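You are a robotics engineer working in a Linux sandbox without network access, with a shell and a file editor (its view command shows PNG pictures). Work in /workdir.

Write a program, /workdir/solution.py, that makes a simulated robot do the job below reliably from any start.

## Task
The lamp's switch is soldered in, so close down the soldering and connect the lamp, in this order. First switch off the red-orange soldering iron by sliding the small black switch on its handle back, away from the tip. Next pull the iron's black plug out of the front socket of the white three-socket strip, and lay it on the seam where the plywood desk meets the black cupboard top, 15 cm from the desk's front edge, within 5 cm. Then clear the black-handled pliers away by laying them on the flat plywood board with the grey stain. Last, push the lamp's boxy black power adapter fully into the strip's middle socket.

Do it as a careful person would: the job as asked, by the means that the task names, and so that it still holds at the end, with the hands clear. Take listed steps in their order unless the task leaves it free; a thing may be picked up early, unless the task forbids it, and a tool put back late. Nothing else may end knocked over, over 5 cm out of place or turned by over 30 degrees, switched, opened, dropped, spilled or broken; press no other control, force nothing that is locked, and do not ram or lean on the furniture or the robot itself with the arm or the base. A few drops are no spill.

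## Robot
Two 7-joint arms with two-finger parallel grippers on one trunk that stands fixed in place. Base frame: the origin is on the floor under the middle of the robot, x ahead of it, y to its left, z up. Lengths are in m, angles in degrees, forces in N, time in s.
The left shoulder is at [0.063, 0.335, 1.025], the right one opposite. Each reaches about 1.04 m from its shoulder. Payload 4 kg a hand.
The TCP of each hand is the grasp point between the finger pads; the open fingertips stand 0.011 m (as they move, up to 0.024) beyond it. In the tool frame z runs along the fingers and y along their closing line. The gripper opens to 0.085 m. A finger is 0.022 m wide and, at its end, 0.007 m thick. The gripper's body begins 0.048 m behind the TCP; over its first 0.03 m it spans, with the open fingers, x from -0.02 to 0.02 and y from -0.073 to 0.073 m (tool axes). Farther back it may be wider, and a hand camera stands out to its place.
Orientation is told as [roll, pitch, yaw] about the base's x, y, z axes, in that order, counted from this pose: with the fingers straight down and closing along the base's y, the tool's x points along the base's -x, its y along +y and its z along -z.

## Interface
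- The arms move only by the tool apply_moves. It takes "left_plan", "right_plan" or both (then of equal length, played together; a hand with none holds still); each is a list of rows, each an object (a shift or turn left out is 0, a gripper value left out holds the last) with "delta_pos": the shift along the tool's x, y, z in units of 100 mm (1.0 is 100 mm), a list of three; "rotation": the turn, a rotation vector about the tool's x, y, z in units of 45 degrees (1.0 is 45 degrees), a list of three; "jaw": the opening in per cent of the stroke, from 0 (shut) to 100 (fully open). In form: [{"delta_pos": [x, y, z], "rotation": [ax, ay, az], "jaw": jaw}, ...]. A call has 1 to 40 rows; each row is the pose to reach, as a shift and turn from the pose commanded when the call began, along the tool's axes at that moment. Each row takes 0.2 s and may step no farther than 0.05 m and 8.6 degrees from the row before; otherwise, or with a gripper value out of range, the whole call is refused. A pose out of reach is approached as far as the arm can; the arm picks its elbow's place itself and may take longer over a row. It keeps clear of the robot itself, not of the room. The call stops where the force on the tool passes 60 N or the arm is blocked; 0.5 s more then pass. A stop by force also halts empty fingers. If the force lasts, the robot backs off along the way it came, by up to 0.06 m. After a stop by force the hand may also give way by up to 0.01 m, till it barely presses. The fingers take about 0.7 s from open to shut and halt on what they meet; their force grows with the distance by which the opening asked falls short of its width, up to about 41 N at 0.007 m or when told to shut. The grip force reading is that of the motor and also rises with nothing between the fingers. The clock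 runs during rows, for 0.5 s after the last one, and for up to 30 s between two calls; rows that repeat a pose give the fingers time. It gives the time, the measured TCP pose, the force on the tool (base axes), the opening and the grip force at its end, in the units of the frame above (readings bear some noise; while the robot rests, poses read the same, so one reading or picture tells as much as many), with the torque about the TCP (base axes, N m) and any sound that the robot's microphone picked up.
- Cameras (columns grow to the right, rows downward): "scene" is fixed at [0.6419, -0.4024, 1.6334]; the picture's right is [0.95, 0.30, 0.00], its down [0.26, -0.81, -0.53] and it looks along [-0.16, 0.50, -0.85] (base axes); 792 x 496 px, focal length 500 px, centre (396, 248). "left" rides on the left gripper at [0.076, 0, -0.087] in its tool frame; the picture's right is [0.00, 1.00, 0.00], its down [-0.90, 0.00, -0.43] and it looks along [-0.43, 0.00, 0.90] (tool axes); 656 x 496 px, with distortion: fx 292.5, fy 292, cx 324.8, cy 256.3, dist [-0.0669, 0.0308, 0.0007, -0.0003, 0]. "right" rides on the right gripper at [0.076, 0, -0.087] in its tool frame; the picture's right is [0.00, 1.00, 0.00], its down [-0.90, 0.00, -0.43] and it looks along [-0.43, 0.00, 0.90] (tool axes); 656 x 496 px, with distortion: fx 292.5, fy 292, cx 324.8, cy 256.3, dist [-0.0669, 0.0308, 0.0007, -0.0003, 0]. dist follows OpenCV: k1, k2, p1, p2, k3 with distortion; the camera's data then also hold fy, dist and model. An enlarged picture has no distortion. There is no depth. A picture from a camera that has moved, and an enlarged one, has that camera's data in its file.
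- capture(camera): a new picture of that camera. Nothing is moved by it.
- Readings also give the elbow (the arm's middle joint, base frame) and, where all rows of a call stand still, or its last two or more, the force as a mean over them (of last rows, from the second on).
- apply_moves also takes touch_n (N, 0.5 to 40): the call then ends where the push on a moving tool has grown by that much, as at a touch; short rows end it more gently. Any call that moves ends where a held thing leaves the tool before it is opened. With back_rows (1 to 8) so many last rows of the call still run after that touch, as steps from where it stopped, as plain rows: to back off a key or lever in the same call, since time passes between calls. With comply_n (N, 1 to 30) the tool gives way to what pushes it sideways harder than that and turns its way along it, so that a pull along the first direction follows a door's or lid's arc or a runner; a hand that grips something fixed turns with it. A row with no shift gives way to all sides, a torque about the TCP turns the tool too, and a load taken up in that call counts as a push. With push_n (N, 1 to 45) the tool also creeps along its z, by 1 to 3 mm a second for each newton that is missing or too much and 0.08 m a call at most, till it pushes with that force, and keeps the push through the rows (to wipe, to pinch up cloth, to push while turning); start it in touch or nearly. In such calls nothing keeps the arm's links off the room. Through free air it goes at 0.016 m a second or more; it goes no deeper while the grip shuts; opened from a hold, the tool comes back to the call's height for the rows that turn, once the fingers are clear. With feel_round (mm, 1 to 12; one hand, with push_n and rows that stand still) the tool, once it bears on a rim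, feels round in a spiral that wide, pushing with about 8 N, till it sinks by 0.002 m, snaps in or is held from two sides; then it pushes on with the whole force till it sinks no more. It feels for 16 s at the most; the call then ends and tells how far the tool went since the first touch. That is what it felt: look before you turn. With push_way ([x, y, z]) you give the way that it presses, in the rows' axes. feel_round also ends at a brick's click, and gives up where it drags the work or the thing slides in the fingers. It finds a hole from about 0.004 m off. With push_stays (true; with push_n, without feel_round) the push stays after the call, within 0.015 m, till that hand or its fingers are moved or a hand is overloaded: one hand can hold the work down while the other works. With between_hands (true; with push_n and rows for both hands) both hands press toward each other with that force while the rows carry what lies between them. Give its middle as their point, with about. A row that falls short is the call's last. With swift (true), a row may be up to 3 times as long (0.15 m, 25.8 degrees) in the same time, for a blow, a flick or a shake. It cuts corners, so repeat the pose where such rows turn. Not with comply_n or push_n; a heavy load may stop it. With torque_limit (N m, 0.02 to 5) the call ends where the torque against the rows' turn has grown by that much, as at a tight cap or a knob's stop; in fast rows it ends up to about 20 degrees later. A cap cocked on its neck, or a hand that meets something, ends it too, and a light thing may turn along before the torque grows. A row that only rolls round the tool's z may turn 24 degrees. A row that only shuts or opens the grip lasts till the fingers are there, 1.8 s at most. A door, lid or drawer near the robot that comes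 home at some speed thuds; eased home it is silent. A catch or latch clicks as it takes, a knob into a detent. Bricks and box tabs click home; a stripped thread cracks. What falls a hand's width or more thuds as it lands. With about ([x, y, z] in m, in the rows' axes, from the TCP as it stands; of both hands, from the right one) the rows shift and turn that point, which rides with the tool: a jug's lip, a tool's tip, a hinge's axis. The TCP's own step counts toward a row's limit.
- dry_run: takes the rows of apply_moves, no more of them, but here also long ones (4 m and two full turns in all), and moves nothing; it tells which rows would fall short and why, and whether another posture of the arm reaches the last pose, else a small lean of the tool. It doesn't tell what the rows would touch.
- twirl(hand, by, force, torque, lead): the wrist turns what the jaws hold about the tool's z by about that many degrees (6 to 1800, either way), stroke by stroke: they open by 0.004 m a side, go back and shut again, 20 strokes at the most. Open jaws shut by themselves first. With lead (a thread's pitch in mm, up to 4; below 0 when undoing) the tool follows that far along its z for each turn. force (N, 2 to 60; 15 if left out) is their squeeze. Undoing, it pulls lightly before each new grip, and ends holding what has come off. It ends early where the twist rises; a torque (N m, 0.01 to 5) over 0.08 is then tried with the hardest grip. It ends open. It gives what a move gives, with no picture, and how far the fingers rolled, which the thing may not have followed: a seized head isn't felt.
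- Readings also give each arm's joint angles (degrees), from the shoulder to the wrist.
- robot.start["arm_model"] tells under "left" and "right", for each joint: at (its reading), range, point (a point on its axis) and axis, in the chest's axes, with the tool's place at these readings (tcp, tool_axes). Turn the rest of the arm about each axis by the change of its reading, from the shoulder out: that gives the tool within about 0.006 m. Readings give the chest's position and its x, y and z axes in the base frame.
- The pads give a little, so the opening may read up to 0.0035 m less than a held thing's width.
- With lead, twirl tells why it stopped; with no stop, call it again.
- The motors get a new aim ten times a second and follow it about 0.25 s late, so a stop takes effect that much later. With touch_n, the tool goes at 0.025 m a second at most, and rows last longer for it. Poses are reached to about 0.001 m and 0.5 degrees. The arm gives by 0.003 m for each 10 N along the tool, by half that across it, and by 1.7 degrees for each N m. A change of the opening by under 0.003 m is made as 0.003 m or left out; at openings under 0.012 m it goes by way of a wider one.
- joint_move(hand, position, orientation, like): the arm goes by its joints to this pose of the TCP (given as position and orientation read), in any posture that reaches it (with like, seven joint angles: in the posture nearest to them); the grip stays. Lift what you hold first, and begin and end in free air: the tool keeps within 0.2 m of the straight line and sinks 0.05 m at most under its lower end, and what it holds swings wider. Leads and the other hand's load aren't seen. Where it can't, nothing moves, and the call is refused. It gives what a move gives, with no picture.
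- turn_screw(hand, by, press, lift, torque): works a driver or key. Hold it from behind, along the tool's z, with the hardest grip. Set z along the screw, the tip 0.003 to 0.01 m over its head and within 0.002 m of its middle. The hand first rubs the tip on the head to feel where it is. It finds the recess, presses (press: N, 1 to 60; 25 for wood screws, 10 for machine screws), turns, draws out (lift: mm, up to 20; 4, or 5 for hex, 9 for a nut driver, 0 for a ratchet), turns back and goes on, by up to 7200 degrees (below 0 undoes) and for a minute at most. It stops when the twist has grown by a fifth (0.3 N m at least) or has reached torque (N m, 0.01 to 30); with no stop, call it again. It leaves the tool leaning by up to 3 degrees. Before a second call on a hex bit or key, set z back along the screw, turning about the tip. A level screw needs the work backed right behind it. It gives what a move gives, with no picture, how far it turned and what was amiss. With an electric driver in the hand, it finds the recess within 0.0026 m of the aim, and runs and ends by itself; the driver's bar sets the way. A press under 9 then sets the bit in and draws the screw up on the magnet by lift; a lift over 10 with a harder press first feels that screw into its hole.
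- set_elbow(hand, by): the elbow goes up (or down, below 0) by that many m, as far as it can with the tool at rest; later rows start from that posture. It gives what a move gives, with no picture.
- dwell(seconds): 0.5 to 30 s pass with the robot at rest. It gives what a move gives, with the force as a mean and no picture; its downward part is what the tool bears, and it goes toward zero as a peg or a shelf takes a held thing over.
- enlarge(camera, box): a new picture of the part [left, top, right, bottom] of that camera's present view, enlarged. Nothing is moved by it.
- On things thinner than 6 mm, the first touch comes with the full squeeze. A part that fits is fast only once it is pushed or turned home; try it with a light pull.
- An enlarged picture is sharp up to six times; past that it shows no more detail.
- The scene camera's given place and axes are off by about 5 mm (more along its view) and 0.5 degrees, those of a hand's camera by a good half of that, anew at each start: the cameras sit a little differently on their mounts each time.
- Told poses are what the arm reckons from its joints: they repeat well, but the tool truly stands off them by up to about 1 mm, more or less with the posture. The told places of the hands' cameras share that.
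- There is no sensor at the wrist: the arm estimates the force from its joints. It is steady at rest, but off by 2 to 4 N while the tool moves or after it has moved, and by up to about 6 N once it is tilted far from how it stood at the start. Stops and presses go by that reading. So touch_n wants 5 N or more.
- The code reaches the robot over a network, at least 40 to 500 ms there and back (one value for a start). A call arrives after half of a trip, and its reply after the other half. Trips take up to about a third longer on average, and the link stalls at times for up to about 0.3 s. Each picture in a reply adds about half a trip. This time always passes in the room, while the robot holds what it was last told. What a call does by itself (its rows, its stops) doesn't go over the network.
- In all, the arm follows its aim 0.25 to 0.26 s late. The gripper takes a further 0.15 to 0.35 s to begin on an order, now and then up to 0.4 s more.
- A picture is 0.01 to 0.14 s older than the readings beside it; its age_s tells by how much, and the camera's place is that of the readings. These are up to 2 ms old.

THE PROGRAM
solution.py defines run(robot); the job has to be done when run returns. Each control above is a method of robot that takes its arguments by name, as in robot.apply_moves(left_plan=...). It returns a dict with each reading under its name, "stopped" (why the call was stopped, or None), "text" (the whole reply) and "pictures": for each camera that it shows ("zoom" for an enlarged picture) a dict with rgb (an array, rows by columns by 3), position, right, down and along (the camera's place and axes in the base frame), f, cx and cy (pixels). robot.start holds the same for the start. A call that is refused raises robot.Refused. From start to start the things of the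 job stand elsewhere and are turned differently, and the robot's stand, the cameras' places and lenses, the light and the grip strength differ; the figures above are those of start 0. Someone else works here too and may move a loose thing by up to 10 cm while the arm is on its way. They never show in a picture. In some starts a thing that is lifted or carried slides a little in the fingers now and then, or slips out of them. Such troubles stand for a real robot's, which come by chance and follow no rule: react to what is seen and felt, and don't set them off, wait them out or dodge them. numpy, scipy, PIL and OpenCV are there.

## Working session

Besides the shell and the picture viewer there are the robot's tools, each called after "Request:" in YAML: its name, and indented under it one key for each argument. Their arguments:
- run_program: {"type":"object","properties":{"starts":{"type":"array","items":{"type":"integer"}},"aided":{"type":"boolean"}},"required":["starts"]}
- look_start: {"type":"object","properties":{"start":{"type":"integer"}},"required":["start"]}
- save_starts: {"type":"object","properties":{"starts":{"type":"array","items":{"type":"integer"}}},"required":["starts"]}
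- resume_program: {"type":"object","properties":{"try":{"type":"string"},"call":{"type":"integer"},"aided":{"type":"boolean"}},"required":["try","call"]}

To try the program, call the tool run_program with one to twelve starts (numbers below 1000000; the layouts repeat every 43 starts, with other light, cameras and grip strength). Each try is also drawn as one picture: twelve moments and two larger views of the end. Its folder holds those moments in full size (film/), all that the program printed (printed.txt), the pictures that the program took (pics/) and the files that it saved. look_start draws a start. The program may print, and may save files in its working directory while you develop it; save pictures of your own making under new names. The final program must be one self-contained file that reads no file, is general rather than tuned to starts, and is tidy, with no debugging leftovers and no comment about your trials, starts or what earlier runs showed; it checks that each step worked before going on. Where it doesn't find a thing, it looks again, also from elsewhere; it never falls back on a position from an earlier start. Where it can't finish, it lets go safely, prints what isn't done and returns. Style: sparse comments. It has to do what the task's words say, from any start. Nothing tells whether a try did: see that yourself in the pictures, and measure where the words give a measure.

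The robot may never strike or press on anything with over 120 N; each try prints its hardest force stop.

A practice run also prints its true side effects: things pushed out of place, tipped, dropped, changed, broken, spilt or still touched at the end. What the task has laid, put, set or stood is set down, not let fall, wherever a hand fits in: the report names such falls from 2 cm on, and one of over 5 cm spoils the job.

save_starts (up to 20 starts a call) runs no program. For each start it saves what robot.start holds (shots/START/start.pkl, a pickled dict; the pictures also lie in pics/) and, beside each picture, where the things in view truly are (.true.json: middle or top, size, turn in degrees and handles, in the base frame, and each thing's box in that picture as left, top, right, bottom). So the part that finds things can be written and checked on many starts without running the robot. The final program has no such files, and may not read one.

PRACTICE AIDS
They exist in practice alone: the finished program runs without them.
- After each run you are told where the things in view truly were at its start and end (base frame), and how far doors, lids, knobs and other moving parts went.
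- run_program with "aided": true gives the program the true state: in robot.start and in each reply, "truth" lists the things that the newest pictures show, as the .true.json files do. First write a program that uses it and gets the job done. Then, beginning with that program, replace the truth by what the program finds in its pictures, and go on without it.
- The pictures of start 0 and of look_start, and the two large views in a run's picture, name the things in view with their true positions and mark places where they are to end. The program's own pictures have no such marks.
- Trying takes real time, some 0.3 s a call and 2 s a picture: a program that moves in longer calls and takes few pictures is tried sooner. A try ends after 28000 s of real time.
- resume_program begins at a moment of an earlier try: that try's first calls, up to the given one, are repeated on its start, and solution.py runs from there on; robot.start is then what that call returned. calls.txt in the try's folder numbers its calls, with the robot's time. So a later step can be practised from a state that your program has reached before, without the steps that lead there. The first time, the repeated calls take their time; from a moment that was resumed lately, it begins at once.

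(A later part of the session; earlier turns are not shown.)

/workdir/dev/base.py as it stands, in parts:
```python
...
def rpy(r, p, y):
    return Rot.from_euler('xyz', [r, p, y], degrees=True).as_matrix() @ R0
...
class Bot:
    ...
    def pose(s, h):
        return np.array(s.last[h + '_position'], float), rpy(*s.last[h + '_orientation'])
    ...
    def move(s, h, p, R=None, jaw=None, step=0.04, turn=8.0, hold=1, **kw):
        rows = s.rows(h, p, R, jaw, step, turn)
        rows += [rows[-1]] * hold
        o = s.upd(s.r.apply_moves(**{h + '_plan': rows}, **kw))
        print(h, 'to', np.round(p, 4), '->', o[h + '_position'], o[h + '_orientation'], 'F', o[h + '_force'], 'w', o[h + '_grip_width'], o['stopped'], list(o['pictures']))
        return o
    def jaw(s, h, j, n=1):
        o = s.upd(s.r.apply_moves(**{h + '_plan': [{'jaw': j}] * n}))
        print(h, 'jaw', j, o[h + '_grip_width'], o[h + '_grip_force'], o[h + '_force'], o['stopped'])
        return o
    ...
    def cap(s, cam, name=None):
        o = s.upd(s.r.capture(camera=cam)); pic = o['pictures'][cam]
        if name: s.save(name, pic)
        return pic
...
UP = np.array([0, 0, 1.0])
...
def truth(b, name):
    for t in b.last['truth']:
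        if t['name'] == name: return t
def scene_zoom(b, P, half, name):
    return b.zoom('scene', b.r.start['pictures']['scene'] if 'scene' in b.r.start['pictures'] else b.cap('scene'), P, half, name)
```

View /workdir/dev/m1.png

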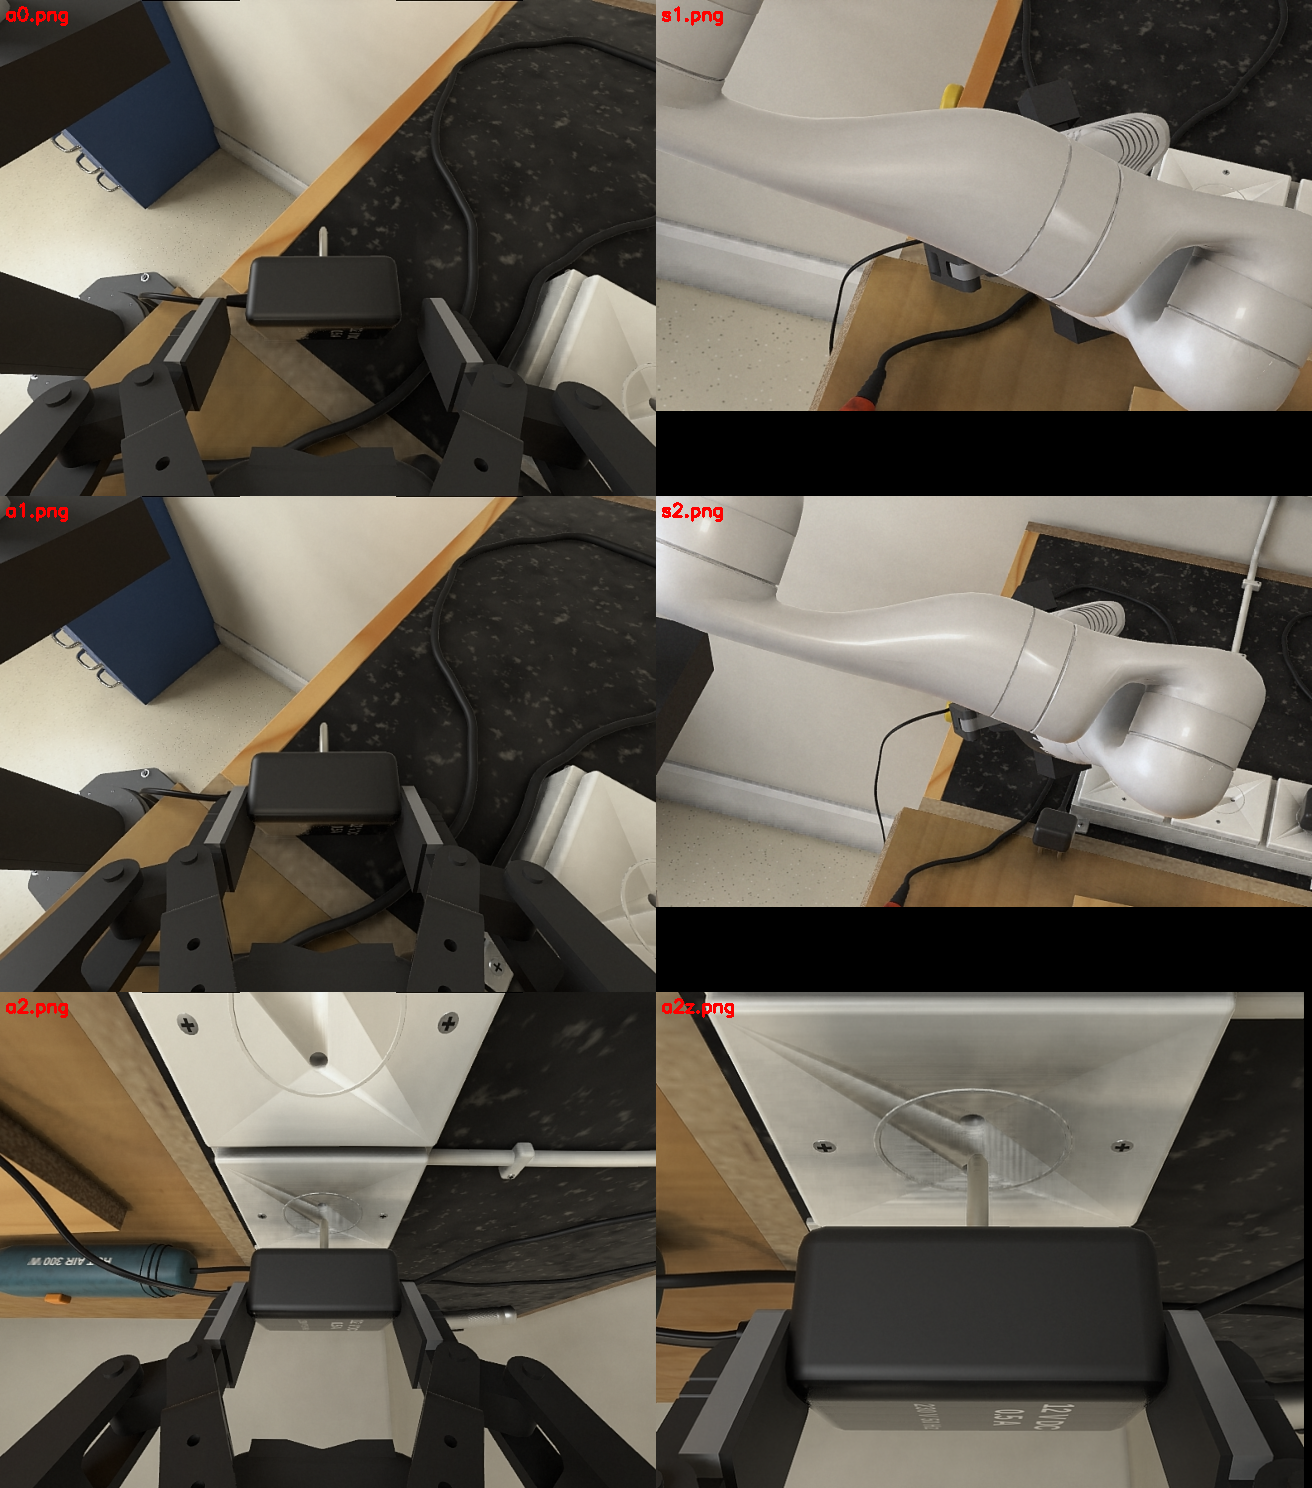

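View /workdir/dev/m2.png

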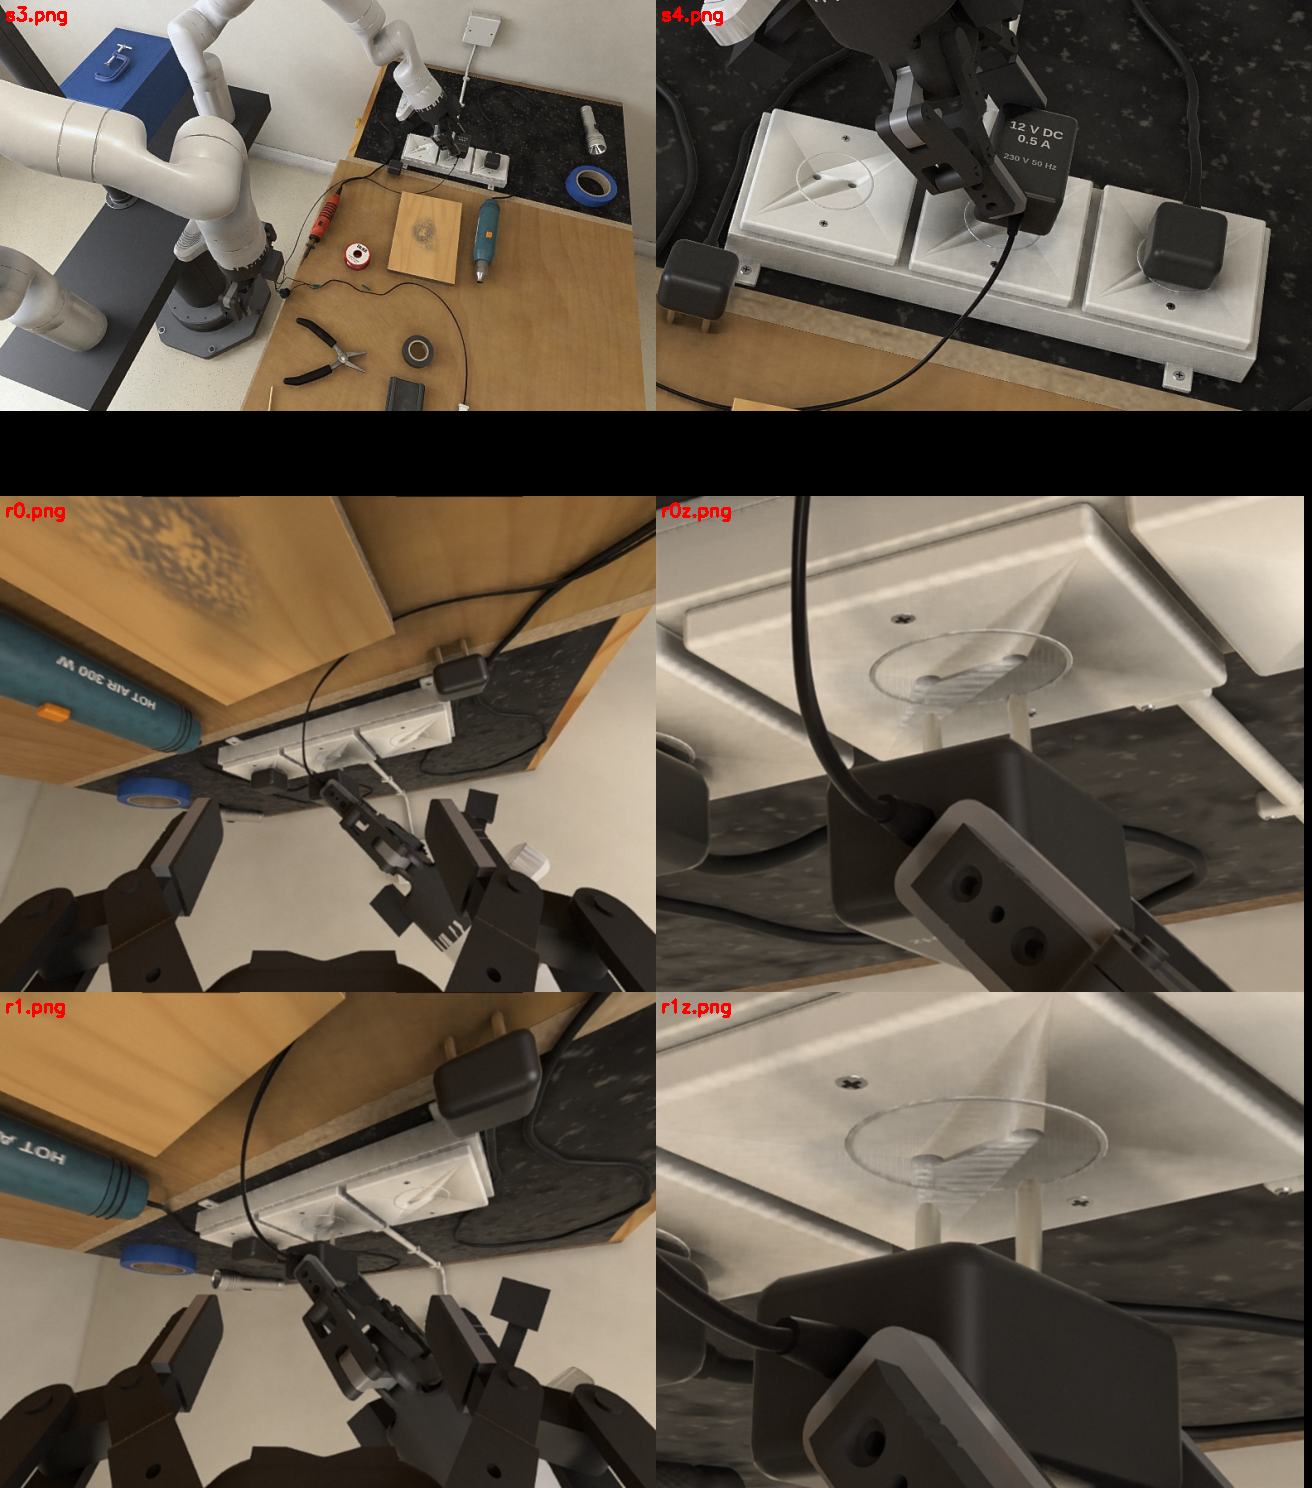

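```bash
cd /workdir; cat > dev/ex5.py <<'E'
def run(robot):
    b = Bot(robot)
    RI = rpy(0, -40, 0); z = RI[:, 2]
    S = np.array([0.745, 0.36, 0.78])
    TI = S + UP * (0.015 + 0.018) - z * 0.024 + [-0.001, -0.001, 0]
    for dx, dy in [(0.004, 0), (0.0025, 0), (0.0015, 0), (0, 0.004), (0, 0.0025), (0, 0.0015), (-0.0025, 0), (0, -0.0025), (0, 0)]:
        T = TI + [dx, dy, 0]
        print('OFFSET', dx, dy)
        b.move('left', T + UP * 0.005, RI, step=0.01)
        b.move('left', T - UP * 0.009, RI, step=0.001, touch_n=7, hold=0)
        b.cap('left'); print(truth(b, 'lamp power adapter'))
        p, _ = b.pose('left')
        b.move('left', [p[0], p[1], TI[2] + 0.005], RI, step=0.01)
    T = TI
    b.move('left', T - UP * 0.006, RI, step=0.002, touch_n=10, hold=0)
    for k in range(10):
        p, R = b.pose('left')
        b.move('left', p - UP * 0.002, R, hold=2)
        b.cap('left', f'i{k}'); print(truth(b, 'lamp power adapter'), b.last['left_wrist_torque'], b.last['text'].split('\n')[-1])
        if b.last['left_force'][2] > 45: break
E
cat dev/base.py dev/ex5.py > solution.py
```

```text
(no output)
```

Request:
resume_program:
  try: "006_start0"
  call: 81
  aided: true

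```text
start 0: the program ran to its end; ended at 172 s after 57 calls; force stops 0; side effects: adapter is still touched; picture: runs/007_start0/film.png
truly, at the start (base frame, m): soldering iron switch middle [0.468, 0.046, 0.784], slid to 0.007 (shut 0.0, open 0.007); soldering iron plug middle [0.655, 0.36, 0.783], turned 180.0 degrees; flat-nose pliers middle [0.573, -0.199, 0.756], turned -90.0 degrees; plywood offcut middle [0.716, 0.11, 0.759], turned -86.0 degrees; lamp power adapter middle [0.516, 0.325, 0.77], turned -58.0 degrees; socket middle [0.745, 0.36, 0.776], turned 180.0 degrees; soldering iron cord middle [0.576, 0.486, 0.757]; soldering iron middle [0.47, 0.061, 0.766], turned -96.0 degrees; wired switch rocker middle [0.442, -0.129, 0.765], turned to -8.0 degrees (shut -8.0, open 8.0); wired rocker switch middle [0.448, -0.122, 0.759], turned -36.0 degrees; lamp return wire middle [0.483, -0.089, 0.754]; switch wire middle [0.485, -0.094, 0.755]; supply return wire middle [0.431, -0.107, 0.737]; threaded heat-shrink sleeve middle [0.509, -0.09, 0.757], turned -147.0 degrees; threaded heat-shrink sleeve middle [0.505, -0.086, 0.753], turned -164.0 degrees; lamp lead fork middle [0.527, -0.071, 0.756], turned -131.0 degrees
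truly, at the end (base frame, m): soldering iron switch middle [0.469, 0.053, 0.784], slid to -0.0 (shut 0.0, open 0.007); soldering iron plug middle [0.6, 0.271, 0.77], turned 179.0 degrees; flat-nose pliers middle [0.573, -0.199, 0.756], turned -90.0 degrees; plywood offcut middle [0.716, 0.11, 0.759], turned -86.0 degrees; lamp power adapter middle [0.745, 0.36, 0.792], turned 0.0 degrees; socket middle [0.745, 0.36, 0.776], turned 180.0 degrees; heat gun plug middle [0.835, 0.36, 0.783], turned 180.0 degrees; soldering iron cord middle [0.571, 0.449, 0.755]; heat gun cord middle [0.879, 0.509, 0.757]; heat gun middle [0.85, 0.132, 0.772], turned -90.0 degrees; wired switch rocker middle [0.444, -0.131, 0.765], turned to -8.0 degrees (shut -8.0, open 8.0); wired rocker switch middle [0.448, -0.123, 0.759], turned -36.0 degrees; heat gun switch middle [0.85, 0.135, 0.797], slid to 0.0 (shut 0.0, open 0.009); twisted wire joint middle [0.433, -0.088, 0.763], turned 131.0 degrees; pine drawer middle [0.648, 0.51, 0.619], slid to 0.0 (shut 0.0, open 0.36); switch wire middle [0.485, -0.094, 0.755]
truly, parts that move: soldering iron switch slides from 0 (shut) to 7 (open) mm: 7 at the start, -0 to 7 on the way, -0 at the end; wired switch rocker turns from -8 (shut) to 8 (open) degrees: -8 at the start, -8 to -8 on the way, -8 at the end; pliers handle turns from 0 (shut) to 44 (open) degrees: 41 at the start, 41 to 41 on the way, 41 at the end; heat gun switch slides from 0 (shut) to 9 (open) mm: 0 at the start, 0 to 0 on the way, 0 at the end; pine drawer slides from 0 (shut) to 360 (open) mm: 0 at the start, 0 to 0 on the way, 0 at the end
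-1.9, 0.6, 10.4] w 0.0619 None []
{'name': 'lamp power adapter', 'centre': [0.745, 0.36, 0.799], 'size': [0.04, 0.062, 0.048], 'yaw': 0.0, 'tilt': 1, 'foot_top_z': [0.774, 0.823]} [-0.24, 0.39, 0.08] taken
left to [0.7288 0.3594 0.8239] -> [0.7287, 0.3594, 0.8255] [-0.4, -40.6, 0.2] F [-2.7, 1.0, 12.6] w 0.0619 None []
{'name': 'lamp power adapter', 'centre': [0.745, 0.36, 0.798], 'size': [0.04, 0.062, 0.048], 'yaw': 0.0, 'tilt': 1, 'foot_top_z': [0.774, 0.823]} [-0.32, 0.45, 0.04] taken
left to [0.7287 0.3594 0.8235] -> [0.7286, 0.3593, 0.8251] [-0.4, -40.6, 0.2] F [-3.7, 0.8, 14.8] w 0.0619 None []
{'name': 'lamp power adapter', 'centre': [0.745, 0.36, 0.798], 'size': [0.04, 0.062, 0.048], 'yaw': 0.0, 'tilt': 1, 'foot_top_z': [0.773, 0.822]} [-0.32, 0.49, 0.03] taken
left to [0.7286 0.3593 0.8231] -> [0.7286, 0.3593, 0.8248] [-0.4, -40.7, 0.2] F [-4.3, 0.6, 16.4] w 0.0619 None []
{'name': 'lamp power adapter', 'centre': [0.745, 0.36, 0.798], 'size': [0.04, 0.062, 0.048], 'yaw': 0.0, 'tilt': 1, 'foot_top_z': [0.773, 0.822]} [-0.31, 0.5, 0.05] taken
left to [0.7286 0.3593 0.8228] -> [0.7288, 0.3594, 0.8193] [-0.3, -40.6, 0.2] F [-1.6, 1.0, 10.9] w 0.0619 None []
{'name': 'lamp power adapter', 'centre': [0.745, 0.36, 0.792], 'size': [0.04, 0.062, 0.048], 'yaw': 0.0, 'tilt': 1, 'foot_top_z': [0.767, 0.817]} [-0.32, 0.55, 0.04] taken
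left to [0.7288 0.3594 0.8173] -> [0.7288, 0.3594, 0.8192] [-0.4, -40.6, 0.2] F [-2.8, 1.0, 13.1] w 0.0619 None []
{'name': 'lamp power adapter', 'centre': [0.745, 0.36, 0.792], 'size': [0.04, 0.062, 0.048], 'yaw': 0.0, 'tilt': 1, 'foot_top_z': [0.767, 0.817]} [-0.32, 0.57, 0.04] taken
left to [0.7288 0.3594 0.8172] -> [0.7287, 0.3594, 0.8192] [-0.4, -40.7, 0.2] F [-4.1, 0.9, 15.8] w 0.0619 None []
{'name': 'lamp power adapter', 'centre': [0.745, 0.36, 0.792], 'size': [0.04, 0.062, 0.048], 'yaw': 0.0, 'tilt': 1, 'foot_top_z': [0.767, 0.817]} [-0.34, 0.6, 0.03] taken
left to [0.7287 0.3594 0.8172] -> [0.7286, 0.3594, 0.8191] [-0.4, -40.8, 0.2] F [-5.4, 1.0, 18.5] w 0.0619 None []
{'name': 'lamp power adapter', 'centre': [0.745, 0.36, 0.792], 'size': [0.04, 0.062, 0.048], 'yaw': 0.0, 'tilt': 1, 'foot_top_z': [0.767, 0.817]} [-0.33, 0.57, 0.05] taken
left to [0.7286 0.3594 0.8171] -> [0.7286, 0.3594, 0.8189] [-0.5, -40.9, 0.2] F [-6.8, 1.1, 21.2] w 0.0619 None []
{'name': 'lamp power adapter', 'centre': [0.745, 0.36, 0.792], 'size': [0.04, 0.062, 0.048], 'yaw': 0.0, 'tilt': 1, 'foot_top_z': [0.767, 0.816]} [-0.36, 0.56, 0.03] taken
```

```bash
cd /workdir; sed -e "s/'name': 'lamp power adapter', //; s/'size': \[0.04, 0.062, 0.048\], //; s/the force on the tool changed.*//" runs/007_start0/printed.txt | cut -c1-230
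```

```text
OFFSET 0.004 0
left to [0.7326 0.359  0.8364] -> [0.7328, 0.3591, 0.8363] [-0.2, -39.8, 0.3] F [2.3, -0.1, 2.2] w 0.0619 None []
left to [0.7326 0.359  0.8224] -> [0.7328, 0.3585, 0.8311] [0.0, -40.3, 0.1] F [2.0, 0.3, 5.1] w 0.0619 stopped in row 11 (left hand): 
{'centre': [0.749, 0.36, 0.804], 'yaw': 0.0, 'tilt': 0, 'foot_top_z': [0.78, 0.828]}
left to [0.7328 0.3585 0.8364] -> [0.7321, 0.3589, 0.836] [0.3, -39.6, -0.1] F [0.9, 0.5, 2.8] w 0.0619 None []
OFFSET 0.0025 0
left to [0.7311 0.359  0.8364] -> [0.7307, 0.3591, 0.836] [0.0, -40.0, -0.2] F [0.8, 0.2, 2.6] w 0.0619 None []
left to [0.7311 0.359  0.8224] -> [0.7317, 0.3586, 0.8311] [0.0, -40.5, -0.3] F [0.3, 1.9, 4.2] w 0.0619 stopped in row 12 (left hand): 
{'centre': [0.748, 0.36, 0.804], 'yaw': 0.0, 'tilt': 0, 'foot_top_z': [0.78, 0.828]}
left to [0.7317 0.3586 0.8364] -> [0.7317, 0.3595, 0.8362] [-0.4, -39.5, 0.5] F [1.6, 1.0, 1.1] w 0.0619 None []
OFFSET 0.0015 0
left to [0.7301 0.359  0.8364] -> [0.7304, 0.3586, 0.8366] [0.4, -39.8, 0.0] F [1.8, 0.3, 1.7] w 0.0619 None []
left to [0.7301 0.359  0.8224] -> [0.7296, 0.3588, 0.8261] [0.0, -40.1, -0.2] F [2.5, 1.3, 3.9] w 0.0619 stopped in row 15 (left hand): 
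{'centre': [0.746, 0.36, 0.799], 'yaw': 0.0, 'tilt': 0, 'foot_top_z': [0.775, 0.823]}
left to [0.7296 0.3588 0.8364] -> [0.7304, 0.3587, 0.8365] [-0.1, -40.0, -0.1] F [0.2, 2.0, 1.9] w 0.0619 None []
OFFSET 0 0.004
left to [0.7286 0.363  0.8364] -> [0.7279, 0.3625, 0.8365] [-0.1, -40.0, 0.3] F [-0.2, 1.4, 2.4] w 0.0619 None []
left to [0.7286 0.363  0.8224] -> [0.7286, 0.3632, 0.8314] [-0.1, -40.1, 0.3] F [-0.5, 0.4, 4.1] w 0.0619 stopped in row 11 (left hand): 
{'centre': [0.745, 0.364, 0.804], 'yaw': 0.0, 'tilt': 0, 'foot_top_z': [0.78, 0.828]}
left to [0.7286 0.3632 0.8364] -> [0.7282, 0.3627, 0.8362] [-0.1, -40.0, -0.3] F [0.1, -0.2, 2.1] w 0.0619 None []
OFFSET 0 0.0025
left to [0.7286 0.3615 0.8364] -> [0.7286, 0.3619, 0.8361] [0.5, -39.8, -0.2] F [-0.5, 0.0, 2.5] w 0.0619 None []
left to [0.7286 0.3615 0.8224] -> [0.7295, 0.3611, 0.8311] [0.0, -40.5, 0.2] F [-0.1, 0.2, 3.2] w 0.0619 stopped in row 12 (left hand): 
{'centre': [0.746, 0.362, 0.804], 'yaw': 0.0, 'tilt': 0, 'foot_top_z': [0.78, 0.828]}
left to [0.7295 0.3611 0.8364] -> [0.7295, 0.3612, 0.836] [-0.5, -39.6, -0.1] F [0.7, 1.1, 2.7] w 0.0619 None []
OFFSET 0 0.0015
left to [0.7286 0.3605 0.8364] -> [0.7285, 0.3607, 0.8368] [0.4, -39.8, -0.1] F [1.6, 1.6, 2.9] w 0.0619 None []
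left to [0.7286 0.3605 0.8224] -> [0.7286, 0.3594, 0.8259] [-0.2, -40.3, 0.1] F [2.0, -1.6, 3.1] w 0.0619 stopped in row 15 (left hand): 
{'centre': [0.745, 0.36, 0.799], 'yaw': 0.0, 'tilt': 1, 'foot_top_z': [0.774, 0.823]}
left to [0.7286 0.3594 0.8364] -> [0.7284, 0.3607, 0.8365] [0.2, -40.1, 0.1] F [1.3, 0.7, 2.2] w 0.0619 None []
OFFSET -0.0025 0
left to [0.7261 0.359  0.8364] -> [0.7258, 0.3589, 0.8357] [0.1, -40.0, -0.3] F [1.5, 0.2, 2.4] w 0.0619 None []
left to [0.7261 0.359  0.8224] -> [0.7263, 0.3584, 0.8313] [0.1, -39.9, -0.3] F [1.3, -0.3, 4.6] w 0.0619 stopped in row 11 (left hand): 
{'centre': [0.743, 0.359, 0.804], 'yaw': 0.0, 'tilt': 0, 'foot_top_z': [0.78, 0.828]}
left to [0.7263 0.3584 0.8364] -> [0.7259, 0.3586, 0.8362] [0.1, -39.9, 0.2] F [1.8, 0.6, 2.1] w 0.0619 None []
OFFSET 0 -0.0025
left to [0.7286 0.3565 0.8364] -> [0.7285, 0.3565, 0.8368] [0.1, -39.9, 0.2] F [1.2, 1.5, 2.2] w 0.0619 None []
left to [0.7286 0.3565 0.8224] -> [0.7287, 0.3567, 0.8314] [-0.3, -40.2, 0.1] F [1.7, 2.1, 4.4] w 0.0619 stopped in row 11 (left hand): 
{'centre': [0.745, 0.357, 0.804], 'yaw': 0.0, 'tilt': 1, 'foot_top_z': [0.78, 0.828]}
left to [0.7287 0.3567 0.8364] -> [0.7287, 0.3567, 0.836] [0.3, -40.0, -0.4] F [1.0, 2.0, 3.0] w 0.0619 None []
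OFFSET 0 0
left to [0.7286 0.359  0.8364] -> [0.729, 0.3588, 0.8369] [-0.3, -40.1, 0.5] F [1.5, 2.0, 2.8] w 0.0619 None []
left to [0.7286 0.359  0.8224] -> [0.7287, 0.3589, 0.826] [0.2, -40.0, -0.2] F [1.3, 2.3, 8.4] w 0.0619 None []
{'centre': [0.745, 0.36, 0.799], 'yaw': 0.0, 'tilt': 0, 'foot_top_z': [0.775, 0.823]}
left to [0.7287 0.3589 0.8364] -> [0.7278, 0.3589, 0.8325] [0.1, -39.6, -0.2] F [0.4, 0.1, 1.9] w 0.0619 None []
left to [0.7286 0.359  0.8254] -> [0.7289, 0.3591, 0.8269] [-0.3, -40.3, 0.1] F [0.1, 0.8, 5.7] w 0.0619 None []
left to [0.7289 0.3591 0.8249] -> [0.7288, 0.359, 0.8264] [-0.3, -40.4, 0.1] F [-0.8, 0.9, 7.7] w 0.0619 None []
{'centre': [0.745, 0.36, 0.799], 'yaw': 0.0, 'tilt': 1, 'foot_top_z': [0.775, 0.824]} [-0.23, 0.34, 0.06] taken
left to [0.7288 0.359  0.8244] -> [0.7288, 0.3594, 0.8259] [-0.3, -40.5, 0.1] F [-1.9, 0.6, 10.4] w 0.0619 None []
{'centre': [0.745, 0.36, 0.799], 'yaw': 0.0, 'tilt': 1, 'foot_top_z': [0.774, 0.823]} [-0.24, 0.39, 0.08] taken
left to [0.7288 0.3594 0.8239] -> [0.7287, 0.3594, 0.8255] [-0.4, -40.6, 0.2] F [-2.7, 1.0, 12.6] w 0.0619 None []
{'centre': [0.745, 0.36, 0.798], 'yaw': 0.0, 'tilt': 1, 'foot_top_z': [0.774, 0.823]} [-0.32, 0.45, 0.04] taken
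left to [0.7287 0.3594 0.8235] -> [0.7286, 0.3593, 0.8251] [-0.4, -40.6, 0.2] F [-3.7, 0.8, 14.8] w 0.0619 None []
{'centre': [0.745, 0.36, 0.798], 'yaw': 0.0, 'tilt': 1, 'foot_top_z': [0.773, 0.822]} [-0.32, 0.49, 0.03] taken
left to [0.7286 0.3593 0.8231] -> [0.7286, 0.3593, 0.8248] [-0.4, -40.7, 0.2] F [-4.3, 0.6, 16.4] w 0.0619 None []
{'centre': [0.745, 0.36, 0.798], 'yaw': 0.0, 'tilt': 1, 'foot_top_z': [0.773, 0.822]} [-0.31, 0.5, 0.05] taken
left to [0.7286 0.3593 0.8228] -> [0.7288, 0.3594, 0.8193] [-0.3, -40.6, 0.2] F [-1.6, 1.0, 10.9] w 0.0619 None []
{'centre': [0.745, 0.36, 0.792], 'yaw': 0.0, 'tilt': 1, 'foot_top_z': [0.767, 0.817]} [-0.32, 0.55, 0.04] taken
left to [0.7288 0.3594 0.8173] -> [0.7288, 0.3594, 0.8192] [-0.4, -40.6, 0.2] F [-2.8, 1.0, 13.1] w 0.0619 None []
{'centre': [0.745, 0.36, 0.792], 'yaw': 0.0, 'tilt': 1, 'foot_top_z': [0.767, 0.817]} [-0.32, 0.57, 0.04] taken
left to [0.7288 0.3594 0.8172] -> [0.7287, 0.3594, 0.8192] [-0.4, -40.7, 0.2] F [-4.1, 0.9, 15.8] w 0.0619 None []
{'centre': [0.745, 0.36, 0.792], 'yaw': 0.0, 'tilt': 1, 'foot_top_z': [0.767, 0.817]} [-0.34, 0.6, 0.03] taken
left to [0.7287 0.3594 0.8172] -> [0.7286, 0.3594, 0.8191] [-0.4, -40.8, 0.2] F [-5.4, 1.0, 18.5] w 0.0619 None []
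{'centre': [0.745, 0.36, 0.792], 'yaw': 0.0, 'tilt': 1, 'foot_top_z': [0.767, 0.817]} [-0.33, 0.57, 0.05] taken
left to [0.7286 0.3594 0.8171] -> [0.7286, 0.3594, 0.8189] [-0.5, -40.9, 0.2] F [-6.8, 1.1, 21.2] w 0.0619 None []
{'centre': [0.745, 0.36, 0.792], 'yaw': 0.0, 'tilt': 1, 'foot_top_z': [0.767, 0.816]} [-0.36, 0.56, 0.03] taken
```

```bash
cd /workdir; tail -2 runs/007_start0/calls.txt; cat > dev/ex6.py <<'E'
def run(robot):
    b = Bot(robot)
    for k in range(14):
        p, R = b.pose('left')
        b.move('left', p - UP * 0.0015, R, hold=2)
        b.cap('left', f'i{k}'); print(truth(b, 'lamp power adapter'), b.last['left_wrist_torque'])
        if b.last['left_force'][2] > 42: break
    p, R = b.pose('left')
    b.move('left', p + UP * 0.008, R, hold=2)
    b.jaw('left', 95)
    b.move('left', p - R[:, 2] * 0.05 + UP * 0.01, R, step=0.02)
    b.cap('left', 'j0'); print(truth(b, 'lamp power adapter'))
    S = np.array([0.745, 0.36, 0.78])
    R = rpy(0, -25, 0); z = R[:, 2]
    low = z * 0.024 + R[:, 0] * 0.011
    T = S + UP * 0.03 - low
    b.move('left', T + UP * 0.03, R, jaw=10)
    b.move('left', T - UP * 0.002, R, step=0.002, touch_n=6, hold=0)
    for k in range(10):
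        p, R = b.pose('left')
        b.move('left', p - UP * 0.0025, R, hold=2)
        b.cap('left', f'k{k}'); print(truth(b, 'lamp power adapter'), b.last['left_wrist_torque'])
        if b.last['left_force'][2] > 45: break
    print(b.last['text'])
    b.move('left', T + UP * 0.1, R, jaw=100)
    b.cap('left', 'j1'); print(truth(b, 'lamp power adapter'))
    scene_zoom(b, S, 66, 's4')
E
cat dev/base.py dev/ex6.py > solution.py
```

```text
137 171.6 s apply_moves
138 171.7 s capture
```

Request:
resume_program:
  try: "007_start0"
  call: 138
  aided: true

```text
start 0: the program ran to its end; ended at 224 s after 58 calls; force stops 0; side effects: none; picture: runs/008_start0/film.png
truly, at the start (base frame, m): soldering iron switch middle [0.468, 0.046, 0.784], slid to 0.007 (shut 0.0, open 0.007); soldering iron plug middle [0.655, 0.36, 0.783], turned 180.0 degrees; flat-nose pliers middle [0.573, -0.199, 0.756], turned -90.0 degrees; plywood offcut middle [0.716, 0.11, 0.759], turned -86.0 degrees; lamp power adapter middle [0.516, 0.325, 0.77], turned -58.0 degrees; socket middle [0.745, 0.36, 0.776], turned 180.0 degrees; soldering iron cord middle [0.576, 0.486, 0.757]; soldering iron middle [0.47, 0.061, 0.766], turned -96.0 degrees; wired switch rocker middle [0.442, -0.129, 0.765], turned to -8.0 degrees (shut -8.0, open 8.0); wired rocker switch middle [0.448, -0.122, 0.759], turned -36.0 degrees; lamp return wire middle [0.483, -0.089, 0.754]; switch wire middle [0.485, -0.094, 0.755]; supply return wire middle [0.431, -0.107, 0.737]; threaded heat-shrink sleeve middle [0.509, -0.09, 0.757], turned -147.0 degrees; threaded heat-shrink sleeve middle [0.505, -0.086, 0.753], turned -164.0 degrees; lamp lead fork middle [0.527, -0.071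, 0.756], turned -131.0 degrees
truly, at the end (base frame, m): soldering iron switch middle [0.469, 0.053, 0.784], slid to -0.0 (shut 0.0, open 0.007); soldering iron plug middle [0.6, 0.271, 0.77], turned 179.0 degrees; flat-nose pliers middle [0.573, -0.199, 0.756], turned -90.0 degrees; plywood offcut middle [0.716, 0.11, 0.759], turned -86.0 degrees; lamp power adapter middle [0.746, 0.36, 0.786], turned 0.0 degrees; socket middle [0.745, 0.36, 0.776], turned 180.0 degrees; heat gun plug middle [0.835, 0.36, 0.783], turned 180.0 degrees; wired switch rocker middle [0.444, -0.131, 0.765], turned to -8.0 degrees (shut -8.0, open 8.0); wired rocker switch middle [0.448, -0.123, 0.759], turned -36.0 degrees; soldering iron cord middle [0.571, 0.449, 0.755]; heat gun cord middle [0.879, 0.509, 0.757]; twisted wire joint middle [0.433, -0.088, 0.763], turned 131.0 degrees; heat gun middle [0.85, 0.132, 0.772], turned -90.0 degrees; switch wire middle [0.485, -0.094, 0.755]; lamp return wire middle [0.484, -0.09, 0.756]; supply return wire middle [0.427, -0.105, 0.747]
truly, parts that move: soldering iron switch slides from 0 (shut) to 7 (open) mm: 7 at the start, -0 to 7 on the way, -0 at the end; wired switch rocker turns from -8 (shut) to 8 (open) degrees: -8 at the start, -8 to -8 on the way, -8 at the end; heat gun switch slides from 0 (shut) to 9 (open) mm: 0 at the start, 0 to 0 on the way, 0 at the end; pine drawer slides from 0 (shut) to 360 (open) mm: 0 at the start, 0 to 0 on the way, 0 at the end
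7 0.3596 0.8335] -> [0.7447, 0.3596, 0.836] [0.0, -25.0, -0.2] F [-4.4, -0.2, 16.3] w 0.0091 None []
{'name': 'lamp power adapter', 'centre': [0.746, 0.36, 0.786], 'size': [0.04, 0.062, 0.048], 'yaw': 0.0, 'tilt': 0, 'foot_top_z': [0.762, 0.81]} [-0.13, 0.31, 0.08]
left to [0.7447 0.3596 0.8335] -> [0.7447, 0.3596, 0.836] [0.0, -25.1, -0.2] F [-5.4, -0.7, 18.8] w 0.0091 None []
{'name': 'lamp power adapter', 'centre': [0.746, 0.36, 0.786], 'size': [0.04, 0.062, 0.048], 'yaw': 0.0, 'tilt': 0, 'foot_top_z': [0.762, 0.81]} [-0.1, 0.33, 0.12]
left to [0.7447 0.3596 0.8335] -> [0.7446, 0.3596, 0.8359] [0.0, -25.2, -0.2] F [-7.2, -0.8, 22.7] w 0.0091 None []
{'name': 'lamp power adapter', 'centre': [0.746, 0.36, 0.786], 'size': [0.04, 0.062, 0.048], 'yaw': 0.0, 'tilt': 0, 'foot_top_z': [0.762, 0.81]} [-0.11, 0.36, 0.11]
left to [0.7446 0.3596 0.8334] -> [0.7446, 0.3597, 0.8359] [0.0, -25.2, -0.2] F [-8.5, -0.9, 25.4] w 0.0091 None []
{'name': 'lamp power adapter', 'centre': [0.746, 0.36, 0.786], 'size': [0.04, 0.062, 0.048], 'yaw': 0.0, 'tilt': 0, 'foot_top_z': [0.762, 0.81]} [-0.12, 0.41, 0.12]
left to [0.7446 0.3597 0.8334] -> [0.7446, 0.3597, 0.8359] [0.0, -25.3, -0.2] F [-10.3, -1.1, 29.1] w 0.0091 None []
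{'name': 'lamp power adapter', 'centre': [0.746, 0.36, 0.786], 'size': [0.04, 0.062, 0.048], 'yaw': 0.0, 'tilt': 0, 'foot_top_z': [0.762, 0.81]} [-0.14, 0.46, 0.12]
left to [0.7446 0.3597 0.8334] -> [0.7446, 0.3597, 0.8359] [0.0, -25.4, -0.2] F [-11.6, -1.7, 31.8] w 0.0091 None []
{'name': 'lamp power adapter', 'centre': [0.746, 0.36, 0.786], 'size': [0.04, 0.062, 0.048], 'yaw': 0.0, 'tilt': 0, 'foot_top_z': [0.762, 0.81]} [-0.09, 0.48, 0.13]
left to [0.7446 0.3597 0.8334] -> [0.7445, 0.3597, 0.8358] [0.0, -25.5, -0.1] F [-13.6, -1.8, 35.8] w 0.0091 None []
{'name': 'lamp power adapter', 'centre': [0.746, 0.36, 0.786], 'size': [0.04, 0.062, 0.048], 'yaw': 0.0, 'tilt': 0, 'foot_top_z': [0.762, 0.81]} [-0.11, 0.53, 0.08]
left to [0.7445 0.3597 0.8333] -> [0.7445, 0.3598, 0.8358] [-0.1, -25.6, -0.1] F [-14.9, -2.0, 39.5] w 0.0091 None []
{'name': 'lamp power adapter', 'centre': [0.746, 0.36, 0.786], 'size': [0.04, 0.062, 0.048], 'yaw': 0.0, 'tilt': 0, 'foot_top_z': [0.762, 0.81]} [-0.11, 0.58, 0.11]
taken
left to [0.7448 0.36   0.9364] -> [0.7462, 0.3599, 0.9097] [0.3, -24.8, -0.1] F [0.2, 0.2, 2.2] w 0.0851 None []
{'name': 'lamp power adapter', 'centre': [0.746, 0.36, 0.786], 'size': [0.04, 0.062, 0.048], 'yaw': 0.0, 'tilt': 0, 'foot_top_z': [0.762, 0.81]}
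```

```bash
cd /workdir; sed -e "s/'name': 'lamp power adapter', //; s/'size': \[0.04, 0.062, 0.048\], //; s/the force on the tool changed.*//" runs/008_start0/printed.txt | cut -c1-230
```

```text
left to [0.7284 0.3595 0.8174] -> [0.7283, 0.3596, 0.8185] [-0.5, -41.0, 0.3] F [-7.9, 0.7, 23.6] w 0.0619 None []
{'centre': [0.745, 0.36, 0.791], 'yaw': 0.0, 'tilt': 1, 'foot_top_z': [0.767, 0.816]} [-0.3, 0.56, 0.1]
left to [0.7283 0.3596 0.817 ] -> [0.7282, 0.3596, 0.8185] [-0.5, -41.1, 0.3] F [-8.6, 0.8, 25.5] w 0.0619 None []
{'centre': [0.745, 0.36, 0.791], 'yaw': 0.0, 'tilt': 1, 'foot_top_z': [0.767, 0.816]} [-0.31, 0.59, 0.07]
left to [0.7282 0.3596 0.817 ] -> [0.7282, 0.3596, 0.818] [-0.5, -41.2, 0.3] F [-9.2, 0.9, 26.9] w 0.0619 None []
{'centre': [0.745, 0.36, 0.791], 'yaw': 0.0, 'tilt': 1, 'foot_top_z': [0.766, 0.816]} [-0.34, 0.61, 0.07]
left to [0.7282 0.3596 0.8165] -> [0.7281, 0.3596, 0.8179] [-0.5, -41.2, 0.3] F [-9.8, 0.7, 28.4] w 0.0619 None []
{'centre': [0.745, 0.36, 0.791], 'yaw': 0.0, 'tilt': 1, 'foot_top_z': [0.766, 0.816]} [-0.35, 0.59, 0.08]
left to [0.7281 0.3596 0.8164] -> [0.7281, 0.3596, 0.8176] [-0.5, -41.3, 0.3] F [-10.6, 0.6, 31.0] w 0.0619 None []
{'centre': [0.745, 0.36, 0.791], 'yaw': 0.0, 'tilt': 1, 'foot_top_z': [0.766, 0.816]} [-0.32, 0.61, 0.1]
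left to [0.7281 0.3596 0.8161] -> [0.7281, 0.3596, 0.8175] [-0.5, -41.4, 0.3] F [-11.3, 0.5, 32.7] w 0.0619 None []
{'centre': [0.745, 0.36, 0.791], 'yaw': 0.0, 'tilt': 2, 'foot_top_z': [0.766, 0.815]} [-0.32, 0.6, 0.08]
left to [0.7281 0.3596 0.816 ] -> [0.7282, 0.3596, 0.8171] [-0.6, -41.5, 0.3] F [-11.7, 0.6, 33.6] w 0.0619 None []
{'centre': [0.745, 0.36, 0.79], 'yaw': 0.0, 'tilt': 2, 'foot_top_z': [0.765, 0.815]} [-0.32, 0.62, 0.08]
left to [0.7282 0.3596 0.8156] -> [0.7282, 0.3596, 0.8171] [-0.6, -41.6, 0.4] F [-12.6, 1.0, 35.7] w 0.0619 None []
{'centre': [0.745, 0.36, 0.79], 'yaw': 0.0, 'tilt': 2, 'foot_top_z': [0.765, 0.815]} [-0.34, 0.61, 0.05]
left to [0.7282 0.3596 0.8156] -> [0.7286, 0.3594, 0.8168] [-0.6, -41.8, 0.3] F [-13.5, 1.0, 37.6] w 0.0619 None []
{'centre': [0.745, 0.36, 0.79], 'yaw': 0.0, 'tilt': 1, 'foot_top_z': [0.765, 0.815]} [-0.32, 0.48, 0.07]
left to [0.7286 0.3594 0.8153] -> [0.7288, 0.3593, 0.8166] [-0.6, -41.9, 0.3] F [-12.5, 1.2, 38.7] w 0.0619 None []
{'centre': [0.745, 0.36, 0.79], 'yaw': 0.0, 'tilt': 1, 'foot_top_z': [0.766, 0.815]} [-0.34, 0.51, 0.05]
left to [0.7288 0.3593 0.8151] -> [0.7295, 0.3589, 0.8113] [-0.5, -41.9, 0.2] F [-10.0, -0.4, 32.3] w 0.0619 None []
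{'centre': [0.746, 0.36, 0.786], 'yaw': 0.0, 'tilt': 0, 'foot_top_z': [0.762, 0.81]} [-0.19, 0.21, -0.28]
left to [0.7295 0.3589 0.8098] -> [0.7296, 0.3589, 0.8112] [-0.5, -41.9, 0.2] F [-9.1, -0.6, 34.4] w 0.0619 None []
{'centre': [0.746, 0.36, 0.786], 'yaw': 0.0, 'tilt': 0, 'foot_top_z': [0.762, 0.81]} [-0.05, 0.35, 0.24]
left to [0.7296 0.3589 0.8097] -> [0.7296, 0.3589, 0.8111] [-0.5, -42.0, 0.2] F [-10.6, -0.9, 36.0] w 0.0619 None []
{'centre': [0.746, 0.36, 0.786], 'yaw': 0.0, 'tilt': 0, 'foot_top_z': [0.762, 0.81]} [-0.1, 0.4, 0.08]
left to [0.7296 0.3589 0.8096] -> [0.7296, 0.3589, 0.811] [-0.5, -42.1, 0.2] F [-10.9, -0.6, 37.4] w 0.0619 None []
{'centre': [0.746, 0.36, 0.786], 'yaw': 0.0, 'tilt': 0, 'foot_top_z': [0.762, 0.81]} [-0.23, 0.49, 0.09]
left to [0.7296 0.3589 0.819 ] -> [0.7298, 0.3589, 0.8109] [-0.5, -41.8, 0.1] F [-5.9, 0.6, 25.7] w 0.0619 None []
left jaw 95 0.0809 0.1 [1.2, 0.7, 3.2] None
left to [0.6961 0.3592 0.8581] -> [0.6957, 0.3593, 0.8406] [-0.4, -40.4, 0.5] F [1.3, 1.3, 3.6] w 0.0809 None []
{'centre': [0.746, 0.36, 0.786], 'yaw': 0.0, 'tilt': 0, 'foot_top_z': [0.762, 0.81]}
left to [0.7448 0.36   0.8664] -> [0.7451, 0.36, 0.8665] [-0.2, -25.3, 0.0] F [-0.6, 0.4, 2.9] w 0.0091 None []
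left to [0.7448 0.36   0.8344] -> [0.7448, 0.3596, 0.8361] [0.1, -24.8, -0.1] F [0.0, -0.3, 5.1] w 0.0091 None []
left to [0.7448 0.3596 0.8336] -> [0.7448, 0.3596, 0.836] [0.1, -24.9, -0.2] F [-1.9, -0.3, 9.9] w 0.0091 None []
{'centre': [0.746, 0.36, 0.786], 'yaw': 0.0, 'tilt': 0, 'foot_top_z': [0.762, 0.81]} [-0.09, 0.19, 0.12]
left to [0.7448 0.3596 0.8335] -> [0.7447, 0.3596, 0.836] [0.1, -24.9, -0.2] F [-2.5, -0.3, 12.3] w 0.0091 None []
{'centre': [0.746, 0.36, 0.786], 'yaw': 0.0, 'tilt': 0, 'foot_top_z': [0.762, 0.81]} [-0.1, 0.28, 0.11]
left to [0.7447 0.3596 0.8335] -> [0.7447, 0.3596, 0.836] [0.0, -25.0, -0.2] F [-4.4, -0.2, 16.3] w 0.0091 None []
{'centre': [0.746, 0.36, 0.786], 'yaw': 0.0, 'tilt': 0, 'foot_top_z': [0.762, 0.81]} [-0.13, 0.31, 0.08]
left to [0.7447 0.3596 0.8335] -> [0.7447, 0.3596, 0.836] [0.0, -25.1, -0.2] F [-5.4, -0.7, 18.8] w 0.0091 None []
{'centre': [0.746, 0.36, 0.786], 'yaw': 0.0, 'tilt': 0, 'foot_top_z': [0.762, 0.81]} [-0.1, 0.33, 0.12]
left to [0.7447 0.3596 0.8335] -> [0.7446, 0.3596, 0.8359] [0.0, -25.2, -0.2] F [-7.2, -0.8, 22.7] w 0.0091 None []
{'centre': [0.746, 0.36, 0.786], 'yaw': 0.0, 'tilt': 0, 'foot_top_z': [0.762, 0.81]} [-0.11, 0.36, 0.11]
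left to [0.7446 0.3596 0.8334] -> [0.7446, 0.3597, 0.8359] [0.0, -25.2, -0.2] F [-8.5, -0.9, 25.4] w 0.0091 None []
{'centre': [0.746, 0.36, 0.786], 'yaw': 0.0, 'tilt': 0, 'foot_top_z': [0.762, 0.81]} [-0.12, 0.41, 0.12]
left to [0.7446 0.3597 0.8334] -> [0.7446, 0.3597, 0.8359] [0.0, -25.3, -0.2] F [-10.3, -1.1, 29.1] w 0.0091 None []
{'centre': [0.746, 0.36, 0.786], 'yaw': 0.0, 'tilt': 0, 'foot_top_z': [0.762, 0.81]} [-0.14, 0.46, 0.12]
left to [0.7446 0.3597 0.8334] -> [0.7446, 0.3597, 0.8359] [0.0, -25.4, -0.2] F [-11.6, -1.7, 31.8] w 0.0091 None []
{'centre': [0.746, 0.36, 0.786], 'yaw': 0.0, 'tilt': 0, 'foot_top_z': [0.762, 0.81]} [-0.09, 0.48, 0.13]
left to [0.7446 0.3597 0.8334] -> [0.7445, 0.3597, 0.8358] [0.0, -25.5, -0.1] F [-13.6, -1.8, 35.8] w 0.0091 None []
{'centre': [0.746, 0.36, 0.786], 'yaw': 0.0, 'tilt': 0, 'foot_top_z': [0.762, 0.81]} [-0.11, 0.53, 0.08]
left to [0.7445 0.3597 0.8333] -> [0.7445, 0.3598, 0.8358] [-0.1, -25.6, -0.1] F [-14.9, -2.0, 39.5] w 0.0091 None []
{'centre': [0.746, 0.36, 0.786], 'yaw': 0.0, 'tilt': 0, 'foot_top_z': [0.762, 0.81]} [-0.11, 0.58, 0.11]
taken
left to [0.7448 0.36   0.9364] -> [0.7462, 0.3599, 0.9097] [0.3, -24.8, -0.1] F [0.2, 0.2, 2.2] w 0.0851 None []
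{'centre': [0.746, 0.36, 0.786], 'yaw': 0.0, 'tilt': 0, 'foot_top_z': [0.762, 0.81]}
```

Request:
save_starts:
  starts: [40,41,42,43,44,49]

```text
shots/40: start.pkl, pics/000_scene.true.json, pics/000_right.true.json, pics/000_left.true.json
shots/41: start.pkl, pics/000_scene.true.json, pics/000_right.true.json, pics/000_left.true.json
shots/42: start.pkl, pics/000_scene.true.json, pics/000_right.true.json, pics/000_left.true.json
shots/43: start.pkl, pics/000_scene.true.json, pics/000_right.true.json, pics/000_left.true.json
shots/44: start.pkl, pics/000_scene.true.json, pics/000_right.true.json, pics/000_left.true.json
shots/49: start.pkl, pics/000_scene.true.json, pics/000_right.true.json, pics/000_left.true.json
```

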